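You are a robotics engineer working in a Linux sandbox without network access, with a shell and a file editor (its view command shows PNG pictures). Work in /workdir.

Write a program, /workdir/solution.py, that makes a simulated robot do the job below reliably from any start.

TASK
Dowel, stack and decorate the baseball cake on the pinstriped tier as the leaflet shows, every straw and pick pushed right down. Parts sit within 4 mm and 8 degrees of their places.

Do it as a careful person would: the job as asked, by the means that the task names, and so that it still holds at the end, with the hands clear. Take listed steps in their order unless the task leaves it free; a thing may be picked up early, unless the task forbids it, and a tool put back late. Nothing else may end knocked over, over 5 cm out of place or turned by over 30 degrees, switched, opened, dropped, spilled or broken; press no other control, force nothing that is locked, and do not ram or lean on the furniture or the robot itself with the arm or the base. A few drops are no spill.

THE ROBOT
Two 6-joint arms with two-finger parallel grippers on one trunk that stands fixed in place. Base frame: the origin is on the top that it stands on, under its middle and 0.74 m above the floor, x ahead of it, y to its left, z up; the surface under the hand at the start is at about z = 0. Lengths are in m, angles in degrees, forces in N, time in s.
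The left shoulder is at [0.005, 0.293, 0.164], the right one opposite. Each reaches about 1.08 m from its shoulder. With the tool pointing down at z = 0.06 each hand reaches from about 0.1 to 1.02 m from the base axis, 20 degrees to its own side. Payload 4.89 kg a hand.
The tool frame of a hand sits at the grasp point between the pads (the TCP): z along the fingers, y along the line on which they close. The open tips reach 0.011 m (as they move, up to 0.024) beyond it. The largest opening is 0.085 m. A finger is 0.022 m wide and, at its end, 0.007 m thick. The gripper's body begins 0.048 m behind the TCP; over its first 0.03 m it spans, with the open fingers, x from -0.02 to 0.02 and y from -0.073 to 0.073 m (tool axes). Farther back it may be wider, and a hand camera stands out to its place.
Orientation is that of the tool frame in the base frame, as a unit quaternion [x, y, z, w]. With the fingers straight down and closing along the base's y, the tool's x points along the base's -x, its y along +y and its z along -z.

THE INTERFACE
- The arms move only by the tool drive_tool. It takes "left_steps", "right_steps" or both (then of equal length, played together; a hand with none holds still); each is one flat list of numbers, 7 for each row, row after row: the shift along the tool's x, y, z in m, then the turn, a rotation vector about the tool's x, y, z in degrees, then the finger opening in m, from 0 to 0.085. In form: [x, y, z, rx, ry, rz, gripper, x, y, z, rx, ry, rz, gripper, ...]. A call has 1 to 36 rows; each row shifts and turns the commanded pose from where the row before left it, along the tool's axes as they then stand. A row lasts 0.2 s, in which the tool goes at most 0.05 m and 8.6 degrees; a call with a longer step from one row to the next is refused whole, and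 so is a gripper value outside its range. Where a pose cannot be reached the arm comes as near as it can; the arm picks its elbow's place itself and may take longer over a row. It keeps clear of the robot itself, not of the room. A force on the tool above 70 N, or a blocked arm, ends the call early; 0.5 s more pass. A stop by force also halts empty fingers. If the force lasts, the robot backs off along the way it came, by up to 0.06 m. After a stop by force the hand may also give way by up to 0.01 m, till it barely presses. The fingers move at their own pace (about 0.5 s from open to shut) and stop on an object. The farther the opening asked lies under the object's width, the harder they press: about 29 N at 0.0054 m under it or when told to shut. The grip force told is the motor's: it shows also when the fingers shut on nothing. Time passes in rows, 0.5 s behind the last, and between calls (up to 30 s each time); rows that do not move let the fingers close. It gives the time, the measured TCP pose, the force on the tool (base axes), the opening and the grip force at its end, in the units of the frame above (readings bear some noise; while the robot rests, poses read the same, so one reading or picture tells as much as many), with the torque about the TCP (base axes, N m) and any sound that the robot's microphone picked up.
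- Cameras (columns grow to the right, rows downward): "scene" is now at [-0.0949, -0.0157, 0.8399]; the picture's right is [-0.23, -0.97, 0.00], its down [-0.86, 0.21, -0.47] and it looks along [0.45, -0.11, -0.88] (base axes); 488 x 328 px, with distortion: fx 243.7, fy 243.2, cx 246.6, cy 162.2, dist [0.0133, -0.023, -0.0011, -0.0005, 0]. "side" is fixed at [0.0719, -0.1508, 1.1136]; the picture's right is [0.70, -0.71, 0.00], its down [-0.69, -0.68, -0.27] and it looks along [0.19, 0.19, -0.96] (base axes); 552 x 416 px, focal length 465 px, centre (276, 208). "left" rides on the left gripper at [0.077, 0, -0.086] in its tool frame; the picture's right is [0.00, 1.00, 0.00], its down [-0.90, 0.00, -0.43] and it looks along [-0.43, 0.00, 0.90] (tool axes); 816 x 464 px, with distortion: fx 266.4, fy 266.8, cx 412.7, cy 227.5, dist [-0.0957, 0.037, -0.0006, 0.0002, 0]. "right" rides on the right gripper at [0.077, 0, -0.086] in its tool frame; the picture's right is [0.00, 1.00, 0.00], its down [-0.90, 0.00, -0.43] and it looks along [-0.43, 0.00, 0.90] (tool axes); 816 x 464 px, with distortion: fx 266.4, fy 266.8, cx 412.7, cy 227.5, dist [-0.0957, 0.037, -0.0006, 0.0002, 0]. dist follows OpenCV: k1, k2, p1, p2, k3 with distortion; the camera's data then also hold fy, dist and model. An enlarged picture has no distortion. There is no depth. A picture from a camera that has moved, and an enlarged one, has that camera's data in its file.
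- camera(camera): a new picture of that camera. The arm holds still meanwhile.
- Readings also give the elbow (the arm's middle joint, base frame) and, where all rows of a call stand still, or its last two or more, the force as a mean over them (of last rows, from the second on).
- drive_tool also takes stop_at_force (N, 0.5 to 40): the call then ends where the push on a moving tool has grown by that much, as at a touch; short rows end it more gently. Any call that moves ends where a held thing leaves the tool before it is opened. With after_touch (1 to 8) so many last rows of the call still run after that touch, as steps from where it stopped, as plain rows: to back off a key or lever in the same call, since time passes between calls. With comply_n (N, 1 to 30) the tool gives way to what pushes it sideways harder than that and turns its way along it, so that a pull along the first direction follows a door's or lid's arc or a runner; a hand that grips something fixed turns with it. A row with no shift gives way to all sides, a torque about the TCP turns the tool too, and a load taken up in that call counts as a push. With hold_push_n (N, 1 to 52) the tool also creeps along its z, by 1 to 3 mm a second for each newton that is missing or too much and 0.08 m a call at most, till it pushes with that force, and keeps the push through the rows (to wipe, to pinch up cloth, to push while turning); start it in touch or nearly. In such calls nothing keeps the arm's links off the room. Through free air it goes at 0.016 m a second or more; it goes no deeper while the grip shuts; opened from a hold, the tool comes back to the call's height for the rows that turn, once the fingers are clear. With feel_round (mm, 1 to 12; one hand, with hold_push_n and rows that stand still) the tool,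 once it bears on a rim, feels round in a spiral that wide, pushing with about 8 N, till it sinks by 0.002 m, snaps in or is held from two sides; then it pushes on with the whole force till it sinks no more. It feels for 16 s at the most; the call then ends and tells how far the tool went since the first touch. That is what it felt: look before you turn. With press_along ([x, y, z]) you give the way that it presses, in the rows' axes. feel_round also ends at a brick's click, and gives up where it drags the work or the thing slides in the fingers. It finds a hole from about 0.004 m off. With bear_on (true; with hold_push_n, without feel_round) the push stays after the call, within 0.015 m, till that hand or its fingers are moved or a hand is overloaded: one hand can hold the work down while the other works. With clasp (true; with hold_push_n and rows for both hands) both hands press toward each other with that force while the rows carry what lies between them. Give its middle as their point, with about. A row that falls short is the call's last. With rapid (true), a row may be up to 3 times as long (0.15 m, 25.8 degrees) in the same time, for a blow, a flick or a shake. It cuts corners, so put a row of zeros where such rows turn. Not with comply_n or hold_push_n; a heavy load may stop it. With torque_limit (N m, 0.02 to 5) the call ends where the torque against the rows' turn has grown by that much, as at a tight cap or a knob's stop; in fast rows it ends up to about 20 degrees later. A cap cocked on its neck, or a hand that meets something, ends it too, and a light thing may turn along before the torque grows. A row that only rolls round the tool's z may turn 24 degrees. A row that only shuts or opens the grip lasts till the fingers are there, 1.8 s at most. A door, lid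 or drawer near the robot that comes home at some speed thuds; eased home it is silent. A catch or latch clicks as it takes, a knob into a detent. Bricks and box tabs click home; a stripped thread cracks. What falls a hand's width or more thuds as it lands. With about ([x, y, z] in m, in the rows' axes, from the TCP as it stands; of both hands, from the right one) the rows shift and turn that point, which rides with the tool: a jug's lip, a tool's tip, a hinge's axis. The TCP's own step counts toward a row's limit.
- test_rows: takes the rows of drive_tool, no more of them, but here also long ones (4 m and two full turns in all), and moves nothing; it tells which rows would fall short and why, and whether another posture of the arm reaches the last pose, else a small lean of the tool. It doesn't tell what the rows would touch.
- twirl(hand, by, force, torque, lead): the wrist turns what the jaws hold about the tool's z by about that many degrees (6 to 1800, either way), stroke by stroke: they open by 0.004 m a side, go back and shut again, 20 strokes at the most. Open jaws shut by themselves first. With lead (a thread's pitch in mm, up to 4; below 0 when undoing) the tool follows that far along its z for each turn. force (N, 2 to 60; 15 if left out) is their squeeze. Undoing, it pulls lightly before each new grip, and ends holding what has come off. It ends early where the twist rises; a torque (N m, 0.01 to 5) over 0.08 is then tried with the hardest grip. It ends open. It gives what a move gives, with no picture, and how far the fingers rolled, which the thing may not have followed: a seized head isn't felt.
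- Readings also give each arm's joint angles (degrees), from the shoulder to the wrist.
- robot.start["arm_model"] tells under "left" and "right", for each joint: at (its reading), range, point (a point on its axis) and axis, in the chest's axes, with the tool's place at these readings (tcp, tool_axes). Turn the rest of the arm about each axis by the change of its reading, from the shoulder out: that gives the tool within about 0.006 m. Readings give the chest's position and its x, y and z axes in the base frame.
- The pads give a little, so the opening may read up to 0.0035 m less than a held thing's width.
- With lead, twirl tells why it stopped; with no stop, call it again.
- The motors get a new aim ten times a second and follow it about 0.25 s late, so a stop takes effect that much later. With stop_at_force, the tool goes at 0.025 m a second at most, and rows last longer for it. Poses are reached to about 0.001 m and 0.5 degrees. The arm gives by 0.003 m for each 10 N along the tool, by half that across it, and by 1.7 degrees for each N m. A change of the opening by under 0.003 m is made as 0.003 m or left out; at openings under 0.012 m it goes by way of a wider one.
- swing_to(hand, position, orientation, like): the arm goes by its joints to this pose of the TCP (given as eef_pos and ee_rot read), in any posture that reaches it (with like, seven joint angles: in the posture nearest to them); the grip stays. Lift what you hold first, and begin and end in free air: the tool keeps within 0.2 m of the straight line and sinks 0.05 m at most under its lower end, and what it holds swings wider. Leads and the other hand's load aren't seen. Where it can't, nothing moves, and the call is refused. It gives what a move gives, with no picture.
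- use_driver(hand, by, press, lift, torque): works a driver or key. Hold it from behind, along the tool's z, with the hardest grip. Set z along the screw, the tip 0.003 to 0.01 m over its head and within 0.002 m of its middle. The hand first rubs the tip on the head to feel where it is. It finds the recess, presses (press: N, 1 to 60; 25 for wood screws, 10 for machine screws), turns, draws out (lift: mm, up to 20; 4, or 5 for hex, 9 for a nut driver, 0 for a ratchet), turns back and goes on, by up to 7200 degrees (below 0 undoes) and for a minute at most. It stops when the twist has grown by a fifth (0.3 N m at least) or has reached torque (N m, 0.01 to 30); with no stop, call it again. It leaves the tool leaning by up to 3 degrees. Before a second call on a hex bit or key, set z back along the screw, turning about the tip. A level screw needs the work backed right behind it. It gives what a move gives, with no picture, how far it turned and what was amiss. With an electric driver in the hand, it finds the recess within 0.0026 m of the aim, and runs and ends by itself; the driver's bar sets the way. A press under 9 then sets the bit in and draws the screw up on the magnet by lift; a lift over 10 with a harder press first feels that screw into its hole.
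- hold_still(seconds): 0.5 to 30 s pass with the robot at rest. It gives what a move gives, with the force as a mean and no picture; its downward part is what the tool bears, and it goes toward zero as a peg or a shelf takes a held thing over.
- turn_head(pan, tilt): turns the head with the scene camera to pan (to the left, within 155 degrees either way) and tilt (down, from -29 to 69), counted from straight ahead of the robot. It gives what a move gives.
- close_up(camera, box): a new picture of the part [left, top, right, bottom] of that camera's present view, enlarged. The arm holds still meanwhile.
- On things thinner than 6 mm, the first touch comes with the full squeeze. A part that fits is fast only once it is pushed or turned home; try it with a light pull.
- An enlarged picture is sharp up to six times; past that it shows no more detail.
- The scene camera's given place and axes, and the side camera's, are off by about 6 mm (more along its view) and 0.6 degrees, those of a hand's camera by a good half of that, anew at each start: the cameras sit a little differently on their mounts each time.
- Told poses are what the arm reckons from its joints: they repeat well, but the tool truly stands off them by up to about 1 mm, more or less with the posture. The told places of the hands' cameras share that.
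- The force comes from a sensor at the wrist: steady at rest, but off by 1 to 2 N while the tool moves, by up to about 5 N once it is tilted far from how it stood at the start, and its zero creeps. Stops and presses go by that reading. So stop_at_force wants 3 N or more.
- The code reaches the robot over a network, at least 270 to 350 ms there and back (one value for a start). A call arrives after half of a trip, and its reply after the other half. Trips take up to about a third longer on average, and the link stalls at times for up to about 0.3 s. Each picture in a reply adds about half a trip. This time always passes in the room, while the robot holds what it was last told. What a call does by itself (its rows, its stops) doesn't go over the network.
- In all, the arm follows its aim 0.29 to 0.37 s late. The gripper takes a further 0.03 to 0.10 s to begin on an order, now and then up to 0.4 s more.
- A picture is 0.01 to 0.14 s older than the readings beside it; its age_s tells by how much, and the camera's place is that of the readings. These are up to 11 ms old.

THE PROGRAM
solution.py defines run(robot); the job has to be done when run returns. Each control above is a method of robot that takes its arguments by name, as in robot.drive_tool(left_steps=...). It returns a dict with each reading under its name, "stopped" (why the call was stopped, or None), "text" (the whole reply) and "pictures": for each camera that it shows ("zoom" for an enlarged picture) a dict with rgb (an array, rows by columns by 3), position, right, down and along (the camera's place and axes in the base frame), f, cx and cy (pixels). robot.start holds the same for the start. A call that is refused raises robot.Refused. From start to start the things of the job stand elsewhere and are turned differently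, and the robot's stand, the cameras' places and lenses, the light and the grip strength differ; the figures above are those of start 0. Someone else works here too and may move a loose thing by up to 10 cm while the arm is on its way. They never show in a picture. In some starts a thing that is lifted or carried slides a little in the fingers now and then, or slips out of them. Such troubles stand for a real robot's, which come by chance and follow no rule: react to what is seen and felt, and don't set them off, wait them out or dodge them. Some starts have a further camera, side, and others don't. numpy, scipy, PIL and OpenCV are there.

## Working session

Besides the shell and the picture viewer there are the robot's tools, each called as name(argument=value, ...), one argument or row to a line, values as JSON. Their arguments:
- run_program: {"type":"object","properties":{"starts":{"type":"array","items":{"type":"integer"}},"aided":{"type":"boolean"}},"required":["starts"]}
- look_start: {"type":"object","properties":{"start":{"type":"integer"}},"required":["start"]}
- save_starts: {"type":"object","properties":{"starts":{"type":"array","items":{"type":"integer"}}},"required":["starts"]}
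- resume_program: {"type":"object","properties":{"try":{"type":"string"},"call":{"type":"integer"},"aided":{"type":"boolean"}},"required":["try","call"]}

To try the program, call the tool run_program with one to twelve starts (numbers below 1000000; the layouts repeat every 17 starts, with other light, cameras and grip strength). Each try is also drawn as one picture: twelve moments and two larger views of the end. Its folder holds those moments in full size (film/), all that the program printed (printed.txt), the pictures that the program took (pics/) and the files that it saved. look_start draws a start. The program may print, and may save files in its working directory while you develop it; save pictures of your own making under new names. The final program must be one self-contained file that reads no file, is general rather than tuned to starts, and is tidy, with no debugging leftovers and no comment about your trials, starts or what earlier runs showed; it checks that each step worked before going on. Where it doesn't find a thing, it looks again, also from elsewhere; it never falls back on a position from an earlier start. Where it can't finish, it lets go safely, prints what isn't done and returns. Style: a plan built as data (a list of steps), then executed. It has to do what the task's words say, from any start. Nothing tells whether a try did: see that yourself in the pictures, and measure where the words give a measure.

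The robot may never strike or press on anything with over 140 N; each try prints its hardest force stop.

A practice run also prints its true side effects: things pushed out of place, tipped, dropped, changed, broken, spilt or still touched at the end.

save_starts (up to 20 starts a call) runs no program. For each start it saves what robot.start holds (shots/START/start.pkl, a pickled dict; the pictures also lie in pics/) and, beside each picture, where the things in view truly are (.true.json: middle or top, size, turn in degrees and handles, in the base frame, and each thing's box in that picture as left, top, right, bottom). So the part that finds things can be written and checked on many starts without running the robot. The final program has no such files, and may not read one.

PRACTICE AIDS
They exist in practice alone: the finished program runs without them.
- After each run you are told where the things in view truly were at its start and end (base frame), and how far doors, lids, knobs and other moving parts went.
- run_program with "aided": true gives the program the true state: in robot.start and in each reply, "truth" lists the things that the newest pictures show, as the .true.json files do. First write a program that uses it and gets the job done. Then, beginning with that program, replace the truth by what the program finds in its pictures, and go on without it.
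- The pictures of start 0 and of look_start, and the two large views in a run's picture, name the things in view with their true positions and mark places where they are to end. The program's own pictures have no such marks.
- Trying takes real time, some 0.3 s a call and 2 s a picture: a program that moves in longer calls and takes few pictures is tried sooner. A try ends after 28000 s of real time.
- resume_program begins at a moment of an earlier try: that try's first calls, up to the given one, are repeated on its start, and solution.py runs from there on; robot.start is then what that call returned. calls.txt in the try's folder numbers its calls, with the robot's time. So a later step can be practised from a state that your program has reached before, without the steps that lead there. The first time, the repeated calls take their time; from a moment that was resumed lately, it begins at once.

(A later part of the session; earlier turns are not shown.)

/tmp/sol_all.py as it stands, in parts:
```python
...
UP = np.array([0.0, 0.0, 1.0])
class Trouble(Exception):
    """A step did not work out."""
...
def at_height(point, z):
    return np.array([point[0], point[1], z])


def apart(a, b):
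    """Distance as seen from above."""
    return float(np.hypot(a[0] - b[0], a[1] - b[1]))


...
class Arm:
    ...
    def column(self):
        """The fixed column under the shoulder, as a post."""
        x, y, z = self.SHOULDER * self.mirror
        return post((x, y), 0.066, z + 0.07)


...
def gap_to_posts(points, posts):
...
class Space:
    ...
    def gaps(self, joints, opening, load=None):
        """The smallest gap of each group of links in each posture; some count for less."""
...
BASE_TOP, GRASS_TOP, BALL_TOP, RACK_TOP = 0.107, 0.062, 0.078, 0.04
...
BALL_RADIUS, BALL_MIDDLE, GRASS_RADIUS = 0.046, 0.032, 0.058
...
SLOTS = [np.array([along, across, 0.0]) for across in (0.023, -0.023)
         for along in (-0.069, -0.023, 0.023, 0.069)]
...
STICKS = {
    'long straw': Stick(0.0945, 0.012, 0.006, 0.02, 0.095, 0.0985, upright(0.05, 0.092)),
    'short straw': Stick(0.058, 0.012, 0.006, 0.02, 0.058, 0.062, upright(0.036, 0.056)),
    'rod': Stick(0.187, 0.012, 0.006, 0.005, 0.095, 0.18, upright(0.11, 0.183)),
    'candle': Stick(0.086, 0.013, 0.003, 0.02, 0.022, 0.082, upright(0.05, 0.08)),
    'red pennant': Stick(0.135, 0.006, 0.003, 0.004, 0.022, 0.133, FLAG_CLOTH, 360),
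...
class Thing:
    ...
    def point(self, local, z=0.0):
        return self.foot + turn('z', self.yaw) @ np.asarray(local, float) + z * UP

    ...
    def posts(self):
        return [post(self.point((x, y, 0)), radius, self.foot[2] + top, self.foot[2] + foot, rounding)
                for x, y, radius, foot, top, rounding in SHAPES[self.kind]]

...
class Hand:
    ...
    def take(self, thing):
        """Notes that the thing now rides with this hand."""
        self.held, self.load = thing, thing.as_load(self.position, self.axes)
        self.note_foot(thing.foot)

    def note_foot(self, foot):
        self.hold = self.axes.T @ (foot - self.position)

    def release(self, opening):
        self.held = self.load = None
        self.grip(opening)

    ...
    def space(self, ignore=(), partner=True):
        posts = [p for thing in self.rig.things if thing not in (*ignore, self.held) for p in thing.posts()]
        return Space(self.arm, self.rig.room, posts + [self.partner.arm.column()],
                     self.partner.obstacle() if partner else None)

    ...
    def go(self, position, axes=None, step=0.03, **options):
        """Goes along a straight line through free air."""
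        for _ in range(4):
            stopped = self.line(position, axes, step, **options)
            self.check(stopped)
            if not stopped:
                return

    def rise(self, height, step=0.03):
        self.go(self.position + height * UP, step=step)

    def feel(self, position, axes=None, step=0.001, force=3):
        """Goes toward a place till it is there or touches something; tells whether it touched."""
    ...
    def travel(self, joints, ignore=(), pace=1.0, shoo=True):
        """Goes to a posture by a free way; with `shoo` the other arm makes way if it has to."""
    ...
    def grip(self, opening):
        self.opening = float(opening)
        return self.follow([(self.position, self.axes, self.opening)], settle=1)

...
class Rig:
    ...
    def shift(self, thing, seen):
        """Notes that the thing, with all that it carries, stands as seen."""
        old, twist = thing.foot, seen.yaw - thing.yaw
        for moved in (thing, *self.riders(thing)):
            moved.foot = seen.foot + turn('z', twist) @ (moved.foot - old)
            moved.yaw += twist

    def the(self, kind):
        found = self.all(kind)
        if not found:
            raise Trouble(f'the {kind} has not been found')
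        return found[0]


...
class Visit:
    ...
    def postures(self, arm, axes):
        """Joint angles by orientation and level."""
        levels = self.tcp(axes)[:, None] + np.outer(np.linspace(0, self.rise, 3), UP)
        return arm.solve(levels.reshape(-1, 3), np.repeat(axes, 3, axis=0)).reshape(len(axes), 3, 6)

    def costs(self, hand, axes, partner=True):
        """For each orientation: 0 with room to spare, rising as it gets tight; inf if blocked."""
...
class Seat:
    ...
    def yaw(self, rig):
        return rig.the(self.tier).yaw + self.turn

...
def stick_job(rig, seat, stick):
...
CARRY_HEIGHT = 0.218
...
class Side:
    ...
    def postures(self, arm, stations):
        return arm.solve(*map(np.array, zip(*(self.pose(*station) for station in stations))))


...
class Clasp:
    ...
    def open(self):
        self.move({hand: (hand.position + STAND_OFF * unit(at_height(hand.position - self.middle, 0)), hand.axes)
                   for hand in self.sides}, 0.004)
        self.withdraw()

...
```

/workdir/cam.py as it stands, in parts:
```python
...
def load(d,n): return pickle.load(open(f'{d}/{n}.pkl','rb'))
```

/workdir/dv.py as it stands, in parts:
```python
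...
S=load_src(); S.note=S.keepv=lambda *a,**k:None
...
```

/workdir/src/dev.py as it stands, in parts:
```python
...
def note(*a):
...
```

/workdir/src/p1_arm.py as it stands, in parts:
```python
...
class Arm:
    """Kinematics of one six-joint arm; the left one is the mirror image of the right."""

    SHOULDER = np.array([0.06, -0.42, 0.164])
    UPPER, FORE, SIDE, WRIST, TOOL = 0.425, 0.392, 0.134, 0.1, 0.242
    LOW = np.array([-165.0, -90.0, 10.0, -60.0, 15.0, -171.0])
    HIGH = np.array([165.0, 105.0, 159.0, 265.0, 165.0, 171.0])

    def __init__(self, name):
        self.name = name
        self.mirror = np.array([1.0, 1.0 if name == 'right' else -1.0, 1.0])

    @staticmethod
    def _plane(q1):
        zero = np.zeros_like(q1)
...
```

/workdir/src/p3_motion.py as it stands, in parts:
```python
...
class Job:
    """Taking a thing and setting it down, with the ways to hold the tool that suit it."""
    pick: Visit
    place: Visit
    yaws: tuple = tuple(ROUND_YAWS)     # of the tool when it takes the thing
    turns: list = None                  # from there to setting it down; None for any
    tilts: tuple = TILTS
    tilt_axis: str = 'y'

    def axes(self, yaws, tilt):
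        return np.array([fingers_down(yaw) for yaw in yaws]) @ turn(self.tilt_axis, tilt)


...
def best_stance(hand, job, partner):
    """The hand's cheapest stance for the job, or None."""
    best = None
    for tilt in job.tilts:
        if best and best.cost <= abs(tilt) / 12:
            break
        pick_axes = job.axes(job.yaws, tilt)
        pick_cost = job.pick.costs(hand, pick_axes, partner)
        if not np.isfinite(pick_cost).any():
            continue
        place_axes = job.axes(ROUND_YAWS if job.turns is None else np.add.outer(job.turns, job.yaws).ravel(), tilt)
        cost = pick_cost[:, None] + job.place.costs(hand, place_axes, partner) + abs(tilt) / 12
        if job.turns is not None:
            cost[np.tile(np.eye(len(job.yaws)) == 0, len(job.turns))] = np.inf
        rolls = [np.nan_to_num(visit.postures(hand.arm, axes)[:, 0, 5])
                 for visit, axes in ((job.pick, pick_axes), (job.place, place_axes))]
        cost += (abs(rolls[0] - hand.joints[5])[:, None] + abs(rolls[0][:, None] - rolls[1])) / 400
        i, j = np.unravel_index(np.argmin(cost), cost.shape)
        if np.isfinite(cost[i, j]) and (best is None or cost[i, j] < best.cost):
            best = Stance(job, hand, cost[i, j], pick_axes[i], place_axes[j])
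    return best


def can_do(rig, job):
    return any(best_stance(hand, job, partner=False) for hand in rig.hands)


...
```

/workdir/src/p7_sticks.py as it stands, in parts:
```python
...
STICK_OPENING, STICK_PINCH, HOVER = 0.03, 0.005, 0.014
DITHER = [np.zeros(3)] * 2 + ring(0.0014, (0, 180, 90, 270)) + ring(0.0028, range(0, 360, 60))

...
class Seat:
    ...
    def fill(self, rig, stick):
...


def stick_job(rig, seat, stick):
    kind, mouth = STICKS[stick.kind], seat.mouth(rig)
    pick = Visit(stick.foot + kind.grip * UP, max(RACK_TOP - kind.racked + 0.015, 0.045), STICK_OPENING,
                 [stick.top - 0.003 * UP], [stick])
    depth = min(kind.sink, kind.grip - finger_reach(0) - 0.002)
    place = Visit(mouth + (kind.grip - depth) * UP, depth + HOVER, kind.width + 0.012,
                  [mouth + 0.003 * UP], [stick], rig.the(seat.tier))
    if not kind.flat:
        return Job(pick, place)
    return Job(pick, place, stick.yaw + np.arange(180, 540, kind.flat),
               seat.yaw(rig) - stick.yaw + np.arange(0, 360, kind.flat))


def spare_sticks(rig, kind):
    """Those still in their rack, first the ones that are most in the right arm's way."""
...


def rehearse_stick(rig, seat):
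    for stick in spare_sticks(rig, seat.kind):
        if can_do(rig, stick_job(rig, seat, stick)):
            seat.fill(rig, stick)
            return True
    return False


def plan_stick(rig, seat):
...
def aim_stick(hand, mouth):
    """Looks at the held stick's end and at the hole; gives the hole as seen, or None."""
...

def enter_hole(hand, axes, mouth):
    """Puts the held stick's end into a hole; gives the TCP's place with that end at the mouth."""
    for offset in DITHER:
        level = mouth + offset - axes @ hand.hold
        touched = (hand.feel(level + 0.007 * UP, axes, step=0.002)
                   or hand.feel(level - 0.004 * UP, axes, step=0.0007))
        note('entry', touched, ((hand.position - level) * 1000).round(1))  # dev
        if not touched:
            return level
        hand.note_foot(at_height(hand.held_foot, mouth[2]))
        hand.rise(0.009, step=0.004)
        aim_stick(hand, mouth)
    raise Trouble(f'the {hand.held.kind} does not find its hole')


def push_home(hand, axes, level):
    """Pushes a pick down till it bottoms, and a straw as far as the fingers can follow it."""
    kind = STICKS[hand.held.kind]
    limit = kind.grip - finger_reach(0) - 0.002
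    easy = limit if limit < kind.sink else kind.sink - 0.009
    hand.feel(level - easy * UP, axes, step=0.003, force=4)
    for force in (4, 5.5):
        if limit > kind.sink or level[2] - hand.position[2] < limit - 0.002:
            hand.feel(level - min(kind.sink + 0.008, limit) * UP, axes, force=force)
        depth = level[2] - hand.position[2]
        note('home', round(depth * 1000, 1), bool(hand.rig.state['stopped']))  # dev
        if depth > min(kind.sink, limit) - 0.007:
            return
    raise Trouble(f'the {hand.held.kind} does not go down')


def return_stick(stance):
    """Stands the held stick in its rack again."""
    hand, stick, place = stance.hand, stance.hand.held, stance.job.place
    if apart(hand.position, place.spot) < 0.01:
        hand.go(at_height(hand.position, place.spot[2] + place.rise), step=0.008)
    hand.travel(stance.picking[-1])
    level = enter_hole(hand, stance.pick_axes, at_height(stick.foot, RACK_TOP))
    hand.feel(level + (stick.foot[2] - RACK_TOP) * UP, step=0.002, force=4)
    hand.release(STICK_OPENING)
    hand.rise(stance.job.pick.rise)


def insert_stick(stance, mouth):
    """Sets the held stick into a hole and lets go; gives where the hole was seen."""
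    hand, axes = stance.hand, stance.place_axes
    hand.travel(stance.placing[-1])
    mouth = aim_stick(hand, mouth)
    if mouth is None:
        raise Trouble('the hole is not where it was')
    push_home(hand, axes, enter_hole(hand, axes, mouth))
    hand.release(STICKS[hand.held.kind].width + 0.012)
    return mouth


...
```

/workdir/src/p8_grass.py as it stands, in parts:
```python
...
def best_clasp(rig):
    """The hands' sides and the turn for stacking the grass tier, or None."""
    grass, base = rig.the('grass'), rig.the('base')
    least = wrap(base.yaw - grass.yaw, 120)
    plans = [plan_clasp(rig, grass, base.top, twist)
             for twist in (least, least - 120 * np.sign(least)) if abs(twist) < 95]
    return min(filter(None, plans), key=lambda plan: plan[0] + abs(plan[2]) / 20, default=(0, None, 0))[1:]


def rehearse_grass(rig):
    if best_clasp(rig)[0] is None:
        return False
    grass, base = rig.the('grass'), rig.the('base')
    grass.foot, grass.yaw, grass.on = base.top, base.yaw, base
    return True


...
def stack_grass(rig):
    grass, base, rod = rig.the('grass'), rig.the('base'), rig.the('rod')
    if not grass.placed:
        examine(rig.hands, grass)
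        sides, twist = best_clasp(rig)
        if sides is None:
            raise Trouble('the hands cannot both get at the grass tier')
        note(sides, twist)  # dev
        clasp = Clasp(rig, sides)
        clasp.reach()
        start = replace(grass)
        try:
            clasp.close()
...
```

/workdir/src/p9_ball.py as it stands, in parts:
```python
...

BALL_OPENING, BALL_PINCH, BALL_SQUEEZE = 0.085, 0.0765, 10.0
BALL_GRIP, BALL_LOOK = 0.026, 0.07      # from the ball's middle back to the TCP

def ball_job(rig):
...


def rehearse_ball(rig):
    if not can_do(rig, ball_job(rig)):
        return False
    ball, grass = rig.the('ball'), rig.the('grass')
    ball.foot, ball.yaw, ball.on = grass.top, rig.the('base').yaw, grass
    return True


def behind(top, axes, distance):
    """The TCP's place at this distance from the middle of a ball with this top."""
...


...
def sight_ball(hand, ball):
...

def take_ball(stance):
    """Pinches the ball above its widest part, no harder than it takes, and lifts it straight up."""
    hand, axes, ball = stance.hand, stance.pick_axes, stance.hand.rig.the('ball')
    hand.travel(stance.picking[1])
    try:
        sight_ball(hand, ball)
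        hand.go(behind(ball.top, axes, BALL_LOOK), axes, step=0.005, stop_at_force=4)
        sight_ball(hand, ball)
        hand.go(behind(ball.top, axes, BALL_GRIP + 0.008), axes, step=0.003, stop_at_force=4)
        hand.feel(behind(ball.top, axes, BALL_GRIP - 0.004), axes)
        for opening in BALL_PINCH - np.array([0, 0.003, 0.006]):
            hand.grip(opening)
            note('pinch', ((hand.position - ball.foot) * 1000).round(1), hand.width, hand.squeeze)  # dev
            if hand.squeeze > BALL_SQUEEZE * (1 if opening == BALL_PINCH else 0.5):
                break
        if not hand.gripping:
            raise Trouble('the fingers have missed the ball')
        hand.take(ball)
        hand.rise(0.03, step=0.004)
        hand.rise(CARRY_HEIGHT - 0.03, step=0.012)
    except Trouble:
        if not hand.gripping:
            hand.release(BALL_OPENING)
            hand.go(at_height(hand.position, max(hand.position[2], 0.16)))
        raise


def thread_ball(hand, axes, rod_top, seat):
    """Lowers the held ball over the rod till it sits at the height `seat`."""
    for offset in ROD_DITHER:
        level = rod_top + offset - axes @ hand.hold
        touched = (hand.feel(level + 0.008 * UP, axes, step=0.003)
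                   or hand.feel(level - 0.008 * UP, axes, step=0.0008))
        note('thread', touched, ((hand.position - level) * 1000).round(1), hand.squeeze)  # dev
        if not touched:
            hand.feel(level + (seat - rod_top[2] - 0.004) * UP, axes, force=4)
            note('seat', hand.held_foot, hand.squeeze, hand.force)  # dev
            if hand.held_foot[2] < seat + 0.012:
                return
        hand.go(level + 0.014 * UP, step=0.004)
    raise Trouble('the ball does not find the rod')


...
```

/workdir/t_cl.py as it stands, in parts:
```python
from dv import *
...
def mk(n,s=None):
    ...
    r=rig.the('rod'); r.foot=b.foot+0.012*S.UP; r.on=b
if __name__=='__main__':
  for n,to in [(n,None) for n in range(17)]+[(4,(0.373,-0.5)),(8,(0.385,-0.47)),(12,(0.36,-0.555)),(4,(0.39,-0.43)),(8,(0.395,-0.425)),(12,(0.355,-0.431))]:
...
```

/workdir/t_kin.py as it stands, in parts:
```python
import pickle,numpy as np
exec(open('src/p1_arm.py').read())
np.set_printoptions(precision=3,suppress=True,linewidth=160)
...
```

```bash
cd /workdir; cat runs/031_start*/log.txt | cut -c1-220; sed -n 1,58p runs/030_start0/log.txt | cut -c1-200
```

```text
  18 0 3 0 30.2 [ 0.3 -0.4  0.9] | 32.1 0.0792 8.1 [0.2 1.  3. ] | True 0.0764 0.1 -9.3
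  54 0 3 1 30.3 [ 0.  -0.5  0.2] 27.3 [-0.3 -0.3  0. ] 0.0851 | 28.8 0.0804 13.0 [-0.3  0.9  3.2] | False 0.0801 11.9 -0.4 | 0.0801 11.5 -0.0 0
  70 0 6 0 27.2 [-0.2 -0.2 -0.7] | 28.8 0.0804 10.9 [0.  0.5 2.8] | True 0.0764 0.0 -10.5
 106 0 6 1 29.0 [-0.1 -0.4  0. ] 26.1 [ 0.  -0.1 -0.5] 0.0857 | 28.2 0.0804 13.0 [-0.6  0.6  3. ] | False 0.0804 12.5 -0.4 | 0.0804 12.1 -0.2 1
 143 0 9 1 29.1 [0.1 0.4 0.2] 23.4 [0.  0.9 0. ] 0.0857 | 24.8 0.0812 14.6 [ 0.  -0.6  3. ] | False 0.0804 13.6 -0.5 | 0.0804 13.4 -1.4 1
 179 10 3 1 28.2 [ 0.2 -0.1 -0.4] 26.5 [-0.2  0.   0.2] 0.0851 | 27.9 0.0801 9.4 [-1.3 -1.1  3.7] | False 0.0801 8.4 -0.9 | 0.0801 9.1 -0.4 1
 215 10 6 1 26.4 [ 0.  -0.4 -0.1] 26.3 [-0.4  0.   0.4] 0.0851 | 27.8 0.0795 11.3 [-1.5  0.3  3. ] | False 0.0795 10.4 -0.8 | 0.0795 10.8 -0.3 0
 251 10 9 1 27.7 [ 0.2 -0.4  0.1] 21.6 [ 0.1 -0.1 -1. ] 0.0857 | 22.5 0.0815 15.6 [-0.6 -1.3  2.7] | False 0.0812 14.2 -0.7 | 0.0812 14.2 -0.6 1
  18 0 3 0 30.7 [-0.2 -0.7  0.1] | 32.1 0.0797 5.2 [-0.6 -1.1  4. ] | True 0.0769 0.1 -8.1
  48 0 3 1 28.7 [-0.4 -0.8  0.4] 27.4 [-0.6 -0.6 -0.1] 0.0853 | 28.3 0.0812 9.0 [ 0.1 -0.2  4.8] | False 0.0809 8.6 0.4 | 0.0763 0.1 -12.3 0
  75 0 6 0 26.6 [-0.3 -0.4  0. ] | 28.3 0.0803 8.1 [ 1.4 -1.   2.6] | False 0.0803 7.4 0.4 | 0.0803 7.6 0.2 0
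 109 0 6 1 25.7 [-0.3 -0.4  0.4] 23.5 [ 0.2 -0.1 -0.1] 0.0856 | 25.1 0.0812 11.4 [0.1 0.9 2.7] | False 0.0812 9.9 -0.9 | 0.0812 10.5 -0.9 1
 144 0 9 1 26.3 [-0.2  0.1 -0.1] 23.9 [ 0.   0.4 -0.5] 0.0853 | 25.5 0.0812 10.4 [-1.2  0.1  5.2] | False 0.0809 10.2 -0.9 | 0.0809 9.5 -0.3 1
 166 10 3 1 28.9 [ 0.  -0.4 -0.4] 27.8 [-0.1  0.  -0.7] 0.0853 | 29.3 0.08 6.9 [-1.   1.1  2.8] | True 0.0763 0.1 -10.7
 199 10 6 1 27.6 [-0.1 -0.7  0.2] 25.7 [ 0.2 -0.1 -0.2] 0.0853 | 27.3 0.0809 8.1 [-1.   0.   5.2] | False 0.0803 8.0 -1.0 | 0.0803 7.5 -1.7 1
 234 10 9 1 29.4 [ 0.   0.  -0.3] 21.9 [ 0.3 -0.6  1.1] 0.0856 | 22.9 0.0825 11.7 [ 0.3 -0.3  2.9] | False 0.0822 10.9 -0.9 | 0.0822 11.2 -1.7 1
 474 == ball
 478 measure ball 0.96 [0. 0.]
 483 stance right 1.1 6
 493 rod 0.67 [-0.2 -0.7  0. ]
 497 ball [0.4 0.  0. ]
 502 ball [-0.3  0.1  0. ]
 511 pinch [ 0.7  3.5 64.2] 0.0789 6.9
 512 pinch [ 0.6  3.8 65.1] 0.0771 14.8
 518 TROUBLE the ball has slipped out
 518 == ball
 522 measure base 0.99 [0. 0.]
 525 measure ball 0.95 [0. 0.]
 525 stance right 1.1 11
 536 rod 0.66 [ 0.  -0.6  0. ]
 540 ball [ 0.2 -0.1  0. ]
 545 ball [ 0.1 -0.1  0. ]
 555 pinch [-0.6  5.1 60.9] 0.0801 14.0
 560 TROUBLE the ball has slipped out
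 560 == ball
 564 measure base 0.99 [0. 0.]
 568 measure ball 0.95 [ 0. -2.]
 568 stance right 1.1 11
 579 rod 0.66 [ 0.  -0.7  0. ]
 582 ball [0.3 0.  0. ]
 587 ball [-0.2  0.1  0. ]
 597 pinch [-0.4  5.5 61.3] 0.0795 10.5
 602 TROUBLE the ball has slipped out
 602 == ball
 606 measure base 0.99 [0. 0.]
 610 measure ball 0.96 [ 0. -2.]
 610 stance right 1.1 11
 621 rod 0.67 [-0.4 -0.4  0. ]
 625 ball [ 0.3 -0.1  0. ]
 630 ball [-0.1  0.2  0. ]
 639 pinch [-1.5  4.5 60.7] 0.0795 13.7
 645 TROUBLE the ball has slipped out
 645 == ball
 649 measure base 0.99 [0. 0.]
 653 measure ball 0.96 [ 0. -2.]
 653 stance right 1.1 11
 664 rod 0.65 [-0.1 -0.4  0. ]
 668 ball [0.5 0.  0. ]
 672 ball [0.1 0.  0. ]
 682 pinch [-0.9  5.1 60.9] 0.0795 13.8
 688 TROUBLE the ball has slipped out
 688 == ball
 691 measure base 1.0 [0. 0.]
 695 measure ball 0.97 [ 0. -4.]
 695 stance right 1.1 11
 706 rod 0.65 [-0.3 -0.3  0. ]
 710 ball [ 0.2 -0.1  0. ]
 715 ball [ 0.  -0.2  0. ]
 725 pinch [-0.9  5.1 59.7] 0.0795 14.0
 747 thread False [ 0.4  0.1 -8.5] 13.3
 753 seat [ 0.3607 -0.0811  0.1693] 13.6 [-0.7 -0.1 -1.7]
 759 measure ball 0.97 [0. 2.]
 759 stacked [1.1276 0.9075] 0.11721311805422374 pins[0.359, -0.081, 0.054] y-88.0 t0 z[0.0, 0.107] base[0.36, -0.08, 0.208] y-88.0 t0 z[0.169, 0.247]
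 759 == candle 1
```

```bash
cd /workdir; python3 - <<'E'
import re
p='src/p7_sticks.py'; s=open(p).read()
a=s.index('def enter_hole'); b=s.index('def push_home')
s=s[:a]+'''def enter_hole(hand, axes, mouth):
    """Puts the held stick's end into the hole that is seen near `mouth`; gives where that hole is."""
    mouth = aim_stick(hand, mouth)
    if mouth is None:
        raise Trouble('the hole is not where it was')
    for offset in DITHER:
        if not hand.feel(mouth + 0.006 * UP - axes @ hand.hold, axes, step=0.002):
            aim_stick(hand, mouth)
            for force in (3, 5):
                hand.feel(mouth + offset - 0.008 * UP - axes @ hand.hold, axes, step=0.0007, force=force)
                note('entry', force, ((hand.held_foot - mouth) * 1000).round(1))  # dev
                if hand.held_foot[2] < mouth[2] - 0.0052:
                    return mouth
                if hand.held_foot[2] > mouth[2] + 0.001:
                    break
        if hand.held_foot[2] > mouth[2] + 0.001:
            hand.note_foot(at_height(hand.held_foot, mouth[2] - 0.001))
        hand.rise(mouth[2] + 0.005 - hand.held_foot[2], step=0.004)
    raise Trouble(f'the {hand.held.kind} does not find its hole')


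'''+s[b:]
s=s.replace('''def push_home(hand, axes, level):
    """Pushes a pick down till it bottoms, and a straw as far as the fingers can follow it."""
    kind = STICKS[hand.held.kind]
''','''def push_home(hand, axes, mouth):
    """Pushes a pick down till it bottoms, and a straw as far as the fingers can follow it."""
    kind, level = STICKS[hand.held.kind], mouth - axes @ hand.hold
''')
s=s.replace('''    level = enter_hole(hand, stance.pick_axes, at_height(stick.foot, RACK_TOP))
    hand.feel(level + (stick.foot[2] - RACK_TOP) * UP, step=0.002, force=4)
''','''    slot = min((stick.on.point(slot, RACK_TOP) for slot in SLOTS), key=lambda slot: apart(slot, stick.foot))
    stick.foot = at_height(enter_hole(hand, stance.pick_axes, slot), stick.foot[2])
    hand.feel(stick.foot - stance.pick_axes @ hand.hold, step=0.002, force=4)
''')
s=s.replace('''    mouth = aim_stick(hand, mouth)
    if mouth is None:
        raise Trouble('the hole is not where it was')
    push_home(hand, axes, enter_hole(hand, axes, mouth))
''','''    mouth = enter_hole(hand, axes, mouth)
    push_home(hand, axes, mouth)
''')
open(p,'w').write(s)

p='src/p9_ball.py'; s=open(p).read()
s=s.replace('''BALL_OPENING, BALL_PINCH, BALL_SQUEEZE = 0.085, 0.0765, 10.0
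BALL_GRIP, BALL_LOOK = 0.026, 0.07 ''','''BALL_OPENING, BALL_PINCH, BALL_SQUEEZE = 0.085, 0.0765, 9.0
BALL_GRIP, BALL_LOOK = 0.024, 0.07 ''')
a=s.index('def take_ball'); b=s.index('def thread_ball')
s=s[:a]+'''def pinch_ball(hand, axes, ball):
    """Centres the ball between the fingers, works them well down its sides and shuts them gently."""
    hand.feel(behind(ball.top, axes, BALL_GRIP - 0.006), axes)
    hand.go(hand.position - 0.001 * axes[:, 2])
    hand.grip(BALL_PINCH + 0.0025)
    hand.grip(BALL_OPENING)
    across = at_height(axes[:, 1], 0)
    ball.foot = ball.foot + across * ((hand.position - ball.foot - BALL_MIDDLE * UP) @ axes[:, 1]) / (across @ across)
    hand.feel(behind(ball.top, axes, BALL_GRIP - 0.01), axes, force=9)
    hand.grip(BALL_PINCH)
    note('pinch', (axes.T @ (hand.position - ball.foot - BALL_MIDDLE * UP) * 1000).round(1), hand.width, hand.squeeze)  # dev
    if hand.squeeze < BALL_SQUEEZE:
        hand.grip(BALL_PINCH - 0.003)
        note('pinch', hand.width, hand.squeeze)  # dev
    if not hand.gripping:
        raise Trouble('the fingers have missed the ball')


def take_ball(stance):
    """Takes the ball, which is wider than the fingers open, above its widest part and lifts it straight up."""
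    hand, axes, ball = stance.hand, stance.pick_axes, stance.hand.rig.the('ball')
    hand.travel(stance.picking[1])
    try:
        sight_ball(hand, ball)
        hand.go(behind(ball.top, axes, BALL_LOOK), axes, step=0.005, stop_at_force=4)
        sight_ball(hand, ball)
        hand.go(behind(ball.top, axes, BALL_GRIP + 0.012), axes, step=0.003, stop_at_force=4)
        pinch_ball(hand, axes, ball)
        hand.take(ball)
        hand.rise(0.03, step=0.004)
        hand.rise(CARRY_HEIGHT - 0.03, step=0.012)
    except Trouble:
        if not (hand.held and hand.gripping):
            hand.release(BALL_OPENING)
            hand.go(at_height(hand.position, max(hand.position[2], 0.16)))
        raise


'''+s[b:]
open(p,'w').write(s)
E
cat > t_room.py <<'E'
from t_cl import *
from dataclasses import replace
def per_step(rig, spot):
    saved=[(t,replace(t)) for t in rig.things]; b=rig.the('base'); rig.shift(b,replace(b,foot=spot)); out=''
    for st in S.BUILD:
        ok=st.rehearse(rig,*st.arguments)
        if not ok:
            if st.arguments: st.arguments[0].fill(rig,S.spare_sticks(rig,st.arguments[0].kind)[0])
            elif st.name=='ball': x=rig.the('ball'); x.foot,x.yaw,x.on=rig.the('grass').top,b.yaw,rig.the('grass')
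            else: x=rig.the('grass'); x.foot,x.yaw,x.on=b.top,b.yaw,b
        out+=st.name[0] if ok else '.'
    for t,w in saved: vars(t).update(vars(w))
    return out
if __name__=='__main__':
  if sys.argv[1]=='all':
    for n in range(17):
        rig=mk(n); t0=time.time(); print(n,per_step(rig,rig.the('base').foot),'%.1fs'%(time.time()-t0),flush=True)
  else:
    n=int(sys.argv[1]); rig=mk(n); b=rig.the('base'); f=b.foot.copy()
    others=[p for t in rig.things if t is not b for p in t.posts()]+[h.arm.column() for h in rig.hands]
    for dy in np.arange(0.04,-0.141,-0.02):
        row=[]
        for dx in np.arange(0,0.101,0.02):
            s=f+[dx,dy,0]; g=min(S.gap_to_posts(s+0.005*S.UP,others),rig.room.leaflet_foot-s[0])-0.123
            row.append(per_step(rig,s) if g>0.004 else ' '*18)
        print('%5.2f'%dy,' | '.join(row),flush=True)
E
(python3 t_room.py all > v/room_all.txt; python3 t_room.py 8 > v/room8.txt) & (python3 t_room.py 12 > v/room12.txt; python3 t_room.py 4 > v/room4.txt) & sleep 240; cat v/room_all.txt v/room12.txt
```

```text
0 llllrgsssbcccccrys 2.7s
1 llllrgsssbcccccrys 2.5s
2 llllrgsssbcccccrys 2.8s
3 llllrgsssbcccccrys 3.7s
4 llllr.sssb........ 5.3s
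5 llllrgsssbcccccrys 2.3s
6 llllrgsssbccccc.ys 2.9s
7 llllrgsssbcccccrys 2.2s
8 llllrgsssbccccc.ys 4.0s
9 llllrgsssbcccccrys 2.4s
10 llllrgsssbcccccrys 3.3s
11 llllrgsssbcccccrys 2.6s
12 llllr.sssb........ 5.4s
13 llllrgsssbcccccrys 2.5s
14 llllrgsssbcccccrys 3.4s
15 llllrgsssbcccccrys 2.2s
16 llllrgsssbcccccrys 4.2s
 0.04 llllr.sss......... | llllrgsssb........ |                    |                    |                    |                   
 0.02 llllr.sss......... | llllrgsssb........ |                    |                    |                    |                   
 0.00 llllr.sssb........ | llllrgsssb........ |                    |                    |                    |                   
-0.02 llllr.sssb........ | llllrgsssb........ |                    |                    |                    |                   
-0.04 llllrgsssb........ | llllrgsssb..c..... |                    |                    |                    |                   
-0.06 llllrgsssb........ | llllrgsssb.c...... |                    |                    |                    |                   
-0.08 llllrgsssb........ | llllrgsssb.c...... |                    |                    |                    |                   
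-0.10 llllr.sssb.c.c.... | llllr.sssbcc.cc... |                    |                    |                    |                   
-0.12 llllr.sssbcc.cc... | llllr.sssbcc.ccrys |                    |                    |                    |                   
-0.14 llllr.sssbcccccrys | llllr.sssbcccccrys |                    |                    |                    |                   
```

```bash
cd /workdir; sleep 100; cat v/room8.txt; echo; cat v/room4.txt; cat > t_6.py <<'E'
from t_cl import *
n=int(sys.argv[1]); rig=mk(n)
for st in S.BUILD:
    if st.name=='red pennant': break
    st.rehearse(rig,*st.arguments)
seat=st.arguments[0]; stick=rig.the('red pennant'); job=S.stick_job(rig,seat,stick); print(stick.foot,stick.yaw,seat.mouth(rig),seat.yaw(rig),job.yaws,job.turns)
for h in rig.hands:
    for tilt in job.tilts:
        pa=job.axes(job.yaws,tilt); qa=job.axes(np.add.outer(job.turns,job.yaws).ravel(),tilt)
        jp=job.pick.postures(h.arm,pa)[0]; jq=job.place.postures(h.arm,qa)[0]
        print(h.name,tilt,job.pick.costs(h,pa,False),job.place.costs(h,qa,False),jp[0].round(),jq[0].round(),h.space([stick],False).gaps(jp,0.03).min(0).round(3),h.space([stick,rig.the('base')],False).gaps(jq,0.02).min(0).round(3))
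E
python3 t_6.py 6
```

```text
 0.04                    |                    |                    |                    |                    |                   
 0.02 llllrgsssbccccc... | llllrgsssbccccc.ys |                    |                    |                    |                   
 0.00 llllrgsssbccccc.ys | llllrgsssbccccc.ys |                    |                    |                    |                   
-0.02 llllrgsssbccccc.ys | llllrgsssbccccc.ys |                    |                    |                    |                   
-0.04 llllrgsssbccccc.ys | llllrgsssbccccc.ys |                    |                    |                    |                   
-0.06 llllrgsssbccccc.ys | llllrgsssbccccc.ys |                    |                    |                    |                   
-0.08 llllr.sssbccccc.ys | llllr.sssbccccc.ys |                    |                    |                    |                   
-0.10                    |                    |                    |                    |                    |                   
-0.12                    |                    |                    |                    |                    |                   
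-0.14                    |                    |                    |                    |                    |                   

 0.04                    | llllrgsssb........ | llllrgsssbc....... | llllrgsssbcccccrys | llllrgsssbcccccrys |                   
 0.02 llllr.sssb........ | llllrgsssb........ | llllrgsssbc.c..... | llllrgsssbcccccrys | llllrgsssbcccccrys |                   
 0.00 llllr.sssb........ | llllrgsssb........ | llllrgsssb.ccc.... | llllrgsssbcccccrys | llllrgsssbcccccrys |                   
-0.02 llllr.sssb........ | llllrgsssb..c..... | llllrgsssb.ccccr.s | llllrgsssb.ccccrys | llllrgsssbcccccrys |                   
-0.04 llllrgsssb........ | llllrgsssb.cc..... | llllrgsssb.ccccrys | llllrgsssbcccccrys | llllrgsssbcccccrys |                   
-0.06 llllrgsssb........ | llllrgsssb.ccc.r.. | llllrgsssbcccccrys | llllrgsssbcccccrys | llllr.sssbcccccrys |                   
-0.08                    |                    |                    |                    |                    |                   
-0.10                    |                    |                    |                    |                    |                   
-0.12                    |                    |                    |                    |                    |                   
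-0.14                    |                    |                    |                    |                    |                   
[ 0.203 -0.253  0.004] 113.0 [ 0.3   -0.092  0.107] -91.0 [293.] [-204.]
left 0 [inf] [0.] [nan nan nan nan nan nan] [ 51.  10.  98. 108.  90. -40.] [-1. -1. -1. -1. -1.] [0.162 0.14  0.168 0.018 1.   ]
left -8 [inf] [0.] [nan nan nan nan nan nan] [ 49.   7. 104. 117.  85. -42.] [-1. -1. -1. -1. -1.] [0.162 0.147 0.167 0.016 1.   ]
left 8 [inf] [0.] [nan nan nan nan nan nan] [ 53.  14.  92. 100.  95. -37.] [-1. -1. -1. -1. -1.] [0.162 0.133 0.167 0.018 1.   ]
left -16 [inf] [0.12] [nan nan nan nan nan nan] [ 46.   4. 109. 125.  79. -44.] [-1. -1. -1. -1. -1.] [0.162 0.148 0.159 0.013 1.   ]
left 16 [inf] [0.] [nan nan nan nan nan nan] [ 55.  18.  86.  91.  99. -35.] [-1. -1. -1. -1. -1.] [0.162 0.129 0.166 0.017 1.   ]
left -24 [inf] [0.772] [nan nan nan nan nan nan] [ 43.   2. 115. 134.  73. -45.] [-1. -1. -1. -1. -1.] [0.162 0.148 0.149 0.01  1.   ]
left 24 [inf] [0.] [nan nan nan nan nan nan] [ 57.  23.  79.  82. 103. -32.] [-1. -1. -1. -1. -1.] [0.162 0.121 0.166 0.015 1.   ]
left -32 [inf] [10.676] [nan nan nan nan nan nan] [ 41.   1. 120. 143.  66. -46.] [-1. -1. -1. -1. -1.] [0.162 0.148 0.14  0.007 1.   ]
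left 32 [inf] [0.031] [nan nan nan nan nan nan] [ 58.  27.  73.  73. 107. -29.] [-1. -1. -1. -1. -1.] [0.162 0.1   0.167 0.014 1.   ]
right 0 [inf] [inf] [  12.  -47.  148.  101.   90. -101.] [ 35. -12. 120. 108.  90. 126.] [ 0.151  0.084 -0.024  0.023  1.   ] [ 0.152  0.072 -0.016  0.018  1.   ]
right -8 [2.019] [inf] [   1.  -51.  148.   94.   83. -112.] [ 38.  -8. 116. 102.  96. 130.] [0.12  0.124 0.034 0.008 1.   ] [ 0.148  0.08  -0.003  0.016  1.   ]
right 8 [inf] [inf] [ 22. -42. 147. 106.  98. -91.] [ 30. -16. 124. 112.  83. 121.] [ 0.162  0.031 -0.07   0.037  1.   ] [ 0.156  0.07  -0.023  0.018  1.   ]
right -16 [inf] [0.136] [ -10.  -53.  148.   86.   77. -124.] [ 42.  -4. 111.  97. 102. 134.] [ 0.098  0.108  0.024 -0.006  1.   ] [0.145 0.092 0.014 0.013 1.   ]
right 16 [inf] [inf] [ 31. -36. 146. 108. 106. -81.] [ 25. -20. 128. 116.  76. 117.] [ 0.155 -0.006 -0.098  0.05   1.   ] [ 0.16   0.074 -0.025  0.017  1.   ]
right -24 [inf] [0.772] [ -20.  -54.  148.   77.   73. -135.] [ 45.   0. 107.  90. 107. 138.] [ 0.087  0.091  0.017 -0.02   1.   ] [0.141 0.109 0.035 0.01  1.   ]
right 24 [inf] [inf] [ 39. -30. 144. 107. 113. -72.] [ 20. -23. 133. 119.  68. 113.] [ 0.148 -0.026 -0.108  0.061  1.   ] [ 0.162  0.084 -0.019  0.015  1.   ]
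right -32 [inf] [10.676] [ -28.  -51.  148.   71.   70. -145.] [ 47.   5. 103.  83. 111. 143.] [ 0.083  0.048  0.007 -0.031  1.   ] [0.138 0.112 0.059 0.007 1.   ]
right 32 [inf] [inf] [ 45. -24. 143. 105. 119. -64.] [ 15. -26. 137. 120.  59. 108.] [ 0.14  -0.031 -0.103  0.063  1.   ] [ 0.158  0.099 -0.008  0.014  1.   ]
```

```bash
cd /workdir; python3 t_6.py 8; python3 - <<'E'
import pickle
s=pickle.load(open('/workdir/shots/0/start.pkl','rb'))
for j in s['arm_model']['right']['joints'] if isinstance(s['arm_model']['right'],dict) and 'joints' in s['arm_model']['right'] else [s['arm_model']['right']]: print(j)
E
```

```text
[ 0.217 -0.619  0.004] 98.0 [ 0.421 -0.356  0.107] -269.0 [278.] [-367.]
left 0 [inf] [inf] [nan nan nan nan nan nan] [ 56.  58.  22.  80.  90. 147.] [-1. -1. -1. -1. -1.] [-1. -1. -1. -1. -1.]
left -8 [inf] [inf] [nan nan nan nan nan nan] [nan nan nan nan nan nan] [-1. -1. -1. -1. -1.] [-1. -1. -1. -1. -1.]
left 8 [inf] [0.] [nan nan nan nan nan nan] [ 55.  49.  40.  96.  86. 146.] [-1. -1. -1. -1. -1.] [0.162 0.08  0.167 0.018 1.   ]
left -16 [inf] [inf] [nan nan nan nan nan nan] [nan nan nan nan nan nan] [-1. -1. -1. -1. -1.] [-1. -1. -1. -1. -1.]
left 16 [inf] [0.] [nan nan nan nan nan nan] [ 53.  44.  52. 109.  81. 145.] [-1. -1. -1. -1. -1.] [0.162 0.089 0.171 0.017 1.   ]
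left -24 [inf] [inf] [nan nan nan nan nan nan] [nan nan nan nan nan nan] [-1. -1. -1. -1. -1.] [-1. -1. -1. -1. -1.]
left 24 [inf] [0.] [nan nan nan nan nan nan] [ 52.  41.  61. 121.  76. 145.] [-1. -1. -1. -1. -1.] [0.162 0.091 0.146 0.015 1.   ]
left -32 [inf] [inf] [nan nan nan nan nan nan] [nan nan nan nan nan nan] [-1. -1. -1. -1. -1.] [-1. -1. -1. -1. -1.]
left 32 [inf] [0.031] [nan nan nan nan nan nan] [ 51.  39.  69. 134.  71. 146.] [-1. -1. -1. -1. -1.] [0.162 0.09  0.119 0.014 1.   ]
right 0 [inf] [0.] [nan nan nan nan nan nan] [ -11.  -19.  124.  106.   90. -102.] [-1. -1. -1. -1. -1.] [0.162 0.13  0.164 0.018 1.   ]
right -8 [inf] [0.] [nan nan nan nan nan nan] [ -17.  -19.  125.  103.   82. -108.] [-1. -1. -1. -1. -1.] [0.162 0.125 0.166 0.016 1.   ]
right 8 [inf] [0.] [nan nan nan nan nan nan] [ -6. -17. 124. 108.  98. -97.] [-1. -1. -1. -1. -1.] [0.162 0.135 0.156 0.018 1.   ]
right -16 [inf] [0.12] [nan nan nan nan nan nan] [ -22.  -19.  125.   99.   75. -114.] [-1. -1. -1. -1. -1.] [0.162 0.123 0.158 0.013 1.   ]
right 16 [inf] [0.] [nan nan nan nan nan nan] [ -1. -16. 124. 109. 106. -92.] [-1. -1. -1. -1. -1.] [0.162 0.141 0.147 0.017 1.   ]
right -24 [inf] [0.772] [nan nan nan nan nan nan] [ -27.  -19.  125.   94.   69. -120.] [-1. -1. -1. -1. -1.] [0.162 0.123 0.149 0.01  1.   ]
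right 24 [inf] [0.] [nan nan nan nan nan nan] [  4. -13. 124. 109. 114. -86.] [-1. -1. -1. -1. -1.] [0.162 0.145 0.139 0.015 1.   ]
right -32 [inf] [10.676] [nan nan nan nan nan nan] [ -31.  -17.  124.   89.   63. -127.] [-1. -1. -1. -1. -1.] [0.162 0.121 0.139 0.007 1.   ]
right 32 [inf] [0.031] [nan nan nan nan nan nan] [  9. -11. 123. 108. 122. -81.] [-1. -1. -1. -1. -1.] [0.162 0.146 0.132 0.014 1.   ]
{'at': [-0.97, -23.99, 0.0, 103.24, 79.29, 90.02, -1.0], 'range': [[-170.0, 170.0], [-95.0, 112.0], [0.0, 0.0], [2.0, 164.0], [-66.0, 273.0], [-170.0, 170.0], [-175.0, 175.0]], 'point': [[0.06, -0.42, 0.0], [0.0623, -0.282, 0.0], [0.0623, -0.282, 0.0], [-0.1127, -0.4101, 0.3883], [0.2724, -0.4166, 0.4615], [0.2745, -0.2896, 0.4615], [0.3746, -0.2913, 0.3615]], 'axis': [[0.0, 0.0, 1.0], [0.0169, 0.9999, 0.0], [0.0, 0.0, 0.0], [0.0169, 0.9999, 0.0], [-0.0169, -0.9999, 0.0], [-0.9999, 0.0169, -0.0008], [0.0008, -0.0003, -1.0]], 'slides': [False, False, False, False, False, False, False], 'tcp': [0.3747, -0.2914, 0.2195], 'tool_axes': [[-1.0, -0.0006, -0.0008], [-0.0006, 1.0, -0.0003], [0.0008, -0.0003, -1.0]]}
```

```bash
cd /workdir; python3 - <<'E'
def sub(p,a,b,n=1):
    s=open(p).read(); assert s.count(a)>=1,(p,a); open(p,'w').write(s.replace(a,b))
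sub('src/p1_arm.py','15.0, -171.0]','15.0, -173.0]'); sub('src/p1_arm.py','165.0, 171.0]','165.0, 173.0]')
sub('src/p3_motion.py','''def can_do(rig, job):
    return any(best_stance(hand, job, partner=False) for hand in rig.hands)
''','''def least_cost(rig, job):
    stances = filter(None, (best_stance(hand, job, partner=False) for hand in rig.hands))
    return min((stance.cost for stance in stances), default=np.inf)
''')
sub('src/p3_motion.py','''    tilt_axis: str = 'y'
''','''    tilt_axis: str = 'y'
    yaw_costs: tuple = 0.0
''')
sub('src/p3_motion.py','pick_cost = job.pick.costs(hand, pick_axes, partner)','pick_cost = job.pick.costs(hand, pick_axes, partner) + job.yaw_costs')
sub('src/p7_sticks.py','''    return Job(pick, place, stick.yaw + np.arange(180, 540, kind.flat),
               seat.yaw(rig) - stick.yaw + np.arange(0, 360, kind.flat))
''','''    turns = seat.yaw(rig) - stick.yaw + np.arange(0, 360, kind.flat)
    if stick.kind == 'star':
        return Job(pick, place, stick.yaw + np.array([0, 180]), turns)
    return Job(pick, place, stick.yaw + 180 + FLAG_PLAY, turns, yaw_costs=abs(FLAG_PLAY) / 2)
''')
sub('src/p7_sticks.py','''DITHER = [''','''FLAG_PLAY = np.array([0, 4, -4, 8, -8])       # how far a flag may stand askew between the pads
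DITHER = [''')
sub('src/p7_sticks.py','''    for stick in spare_sticks(rig, seat.kind):
        if can_do(rig, stick_job(rig, seat, stick)):
            seat.fill(rig, stick)
            return True
    return False
''','''    for stick in spare_sticks(rig, seat.kind):
        cost = least_cost(rig, stick_job(rig, seat, stick))
        if np.isfinite(cost):
            seat.fill(rig, stick)
            return cost
    return np.inf
''')
sub('src/p8_grass.py','''    """The hands' sides and the turn for stacking the grass tier, or None."""''','''    """The cost, the hands' sides and the turn for stacking the grass tier."""''')
sub('src/p8_grass.py','default=(0, None, 0))[1:]','default=(np.inf, None, 0))')
sub('src/p8_grass.py','''    if best_clasp(rig)[0] is None:
        return False
    grass, base = rig.the('grass'), rig.the('base')
    grass.foot, grass.yaw, grass.on = base.top, base.yaw, base
    return True
''','''    cost, grass, base = best_clasp(rig)[0], rig.the('grass'), rig.the('base')
    grass.foot, grass.yaw, grass.on = base.top, base.yaw, base
    return cost
''')
sub('src/p8_grass.py','sides, twist = best_clasp(rig)','_, sides, twist = best_clasp(rig)')
sub('src/p9_ball.py','''    if not can_do(rig, ball_job(rig)):
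        return False
    ball, grass = rig.the('ball'), rig.the('grass')
    ball.foot, ball.yaw, ball.on = grass.top, rig.the('base').yaw, grass
    return True
''','''    cost, ball, grass = least_cost(rig, ball_job(rig)), rig.the('ball'), rig.the('grass')
    ball.foot, ball.yaw, ball.on = grass.top, rig.the('base').yaw, grass
    return cost
''')
E
cat > t_room.py <<'E'
from t_cl import *
from dataclasses import replace
def per_step(rig, spot):
    saved=[(t,replace(t)) for t in rig.things]; b=rig.the('base'); rig.shift(b,replace(b,foot=spot)); out=[]
    for st in S.BUILD:
        c=st.rehearse(rig,*st.arguments)
        if not np.isfinite(c) and st.arguments: st.arguments[0].fill(rig,S.spare_sticks(rig,st.arguments[0].kind)[0])
        out.append(c)
    for t,w in saved: vars(t).update(vars(w))
    return ' '.join(('%2.0f'%c if np.isfinite(c) else ' .')+(' |' if i in(4,5,8,9,14) else '') for i,c in enumerate(out))
if __name__=='__main__':
  if sys.argv[1]=='all':
    for n in range(17):
        rig=mk(n); t0=time.time(); print('%2d'%n,per_step(rig,rig.the('base').foot),flush=True)
  else:
    n=int(sys.argv[1]); rig=mk(n); b=rig.the('base'); f=b.foot.copy()
    for d in eval(sys.argv[2]): print(d,per_step(rig,f+[*d,0]),flush=True)
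E
python3 t_room.py all > v/room_all.txt & python3 t_room.py 12 '[(0.03,y) for y in (0.02,0.0,-0.04,-0.06,-0.08,-0.1,-0.12,-0.14,-0.16)]+[(0.0,-0.16),(0.01,-0.18)]';  python3 t_room.py 4 '[(0.06,0),(0.08,0),(0.04,-0.06),(0.06,-0.04),(0.08,-0.03)]'; wait; cat v/room_all.txt
```

```text
(0.03, 0.02)  0  0  0  0  0 |  8 |  0  0  0 |  0 |  .  .  .  .  . |  .  .  .
(0.03, 0.0)  0  0  0  0  0 |  7 |  0  0  0 |  0 |  .  .  .  .  . |  .  .  .
(0.03, -0.04)  0  0  0  0  0 |  6 |  0  0  0 |  0 |  . 22 11  .  . |  .  .  .
(0.03, -0.06)  0  0  0  0  0 |  6 |  0  0  0 |  0 |  . 10  9  .  . |  .  .  .
(0.03, -0.08)  0  0  0  0  0 |  8 |  0  0  0 |  0 | 20  5  7  8 11 |  .  .  .
(0.03, -0.1)  0  0  0  0  0 |  . |  0  0  0 |  0 |  7  2  .  6  3 | 11  3  4
(0.03, -0.12)  0  0  0  0  0 |  . |  0  0  0 |  0 |  3  1  8  2  2 |  2  0  0
(0.03, -0.14)  0  0  0  0  0 |  . |  0  0  0 |  0 |  3  1  1  1  1 |  2  0  0
(0.03, -0.16)  0  0  0  0  0 |  . |  0  0  0 |  0 |  3  1  1  1  1 |  2  0  0
(0.0, -0.16)  0  0  0  0  0 |  . |  0  0  0 |  1 |  3  1  1  1  2 |  3  0  0
(0.01, -0.18)  0  0  0  0  0 |  . |  0  0  0 |  1 |  3  1  1  1  1 |  2  0  0
(0.06, 0)  0  0  0  0  0 |  4 |  0  0  0 |  0 |  2  4  1  5  4 |  2  3  2
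(0.08, 0)  0  0  0  0  0 |  5 |  0  0  0 |  0 |  1  1  1  1  1 |  2  0  0
(0.04, -0.06)  0  0  0  0  0 |  5 |  0  0  0 |  0 | 10  3  4  5  3 |  2  3  2
(0.06, -0.04)  0  0  0  0  0 |  5 |  0  0  0 |  0 | 13  1  1  1  1 |  2  0  0
(0.08, -0.03)  0  0  0  0  0 |  4 |  0  0  0 |  0 |  1  1  1  1  1 |  2  0  0
 0  0  0  0  0  0 |  1 |  0  0  0 |  1 |  2  2  2  1  1 |  0  0  0
 1  0  0  0  0  0 |  3 |  0  0  0 |  0 |  1  1  2  1  1 |  0  0  0
 2  0  0  0  0  0 |  2 |  0  0  0 |  1 |  2  1  3  3  1 |  0  1  0
 3  0  0  0  0  0 |  4 |  0  0  0 |  0 |  3  1  1  1  1 |  1  0  0
 4  0  0  1  0  0 |  . |  0  1  0 |  1 |  .  .  .  .  . |  .  .  .
 5  0  0  0  0  0 |  1 |  0  0  0 |  0 |  2  3  1  3  1 |  1  0  0
 6  0  0  0  0  0 |  4 |  0  0  0 |  0 |  1  2  1  1  1 |  7  0  0
 7  0  0  0  0  0 |  4 |  0  0  0 |  0 |  1  1  1  1  1 |  0  0  0
 8  0  0  0  0  0 |  4 |  0  0  0 |  0 |  7  6  3  6  6 | 13 11 12
 9  0  0  0  0  0 |  2 |  0  0  0 |  0 |  2  1  1  1  1 |  0  0  0
10  0  0  0  0  0 |  1 |  0  0  0 |  0 |  4  5  3  1  2 |  1  0  1
11  0  0  0  0  0 |  4 |  0  0  0 |  1 |  1  1  2  2  1 |  0  1  0
12  0  0  1  0  0 |  . |  0  1  0 |  4 |  .  .  .  .  . |  .  .  .
13  0  0  0  0  0 |  1 |  0  0  0 |  1 |  1  1  1  1  1 |  0  0  0
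14  0  0  0  0  0 |  4 |  0  0  0 |  0 |  3  3  1  8  1 |  0  1  1
15  0  0  0  0  0 |  0 |  0  0  0 |  0 |  8  3  2  1  1 |  0  3  1
16  0  0  0  0  0 |  3 |  0  0  0 |  0 |  1  1  1  1  1 |  1  0  0
```

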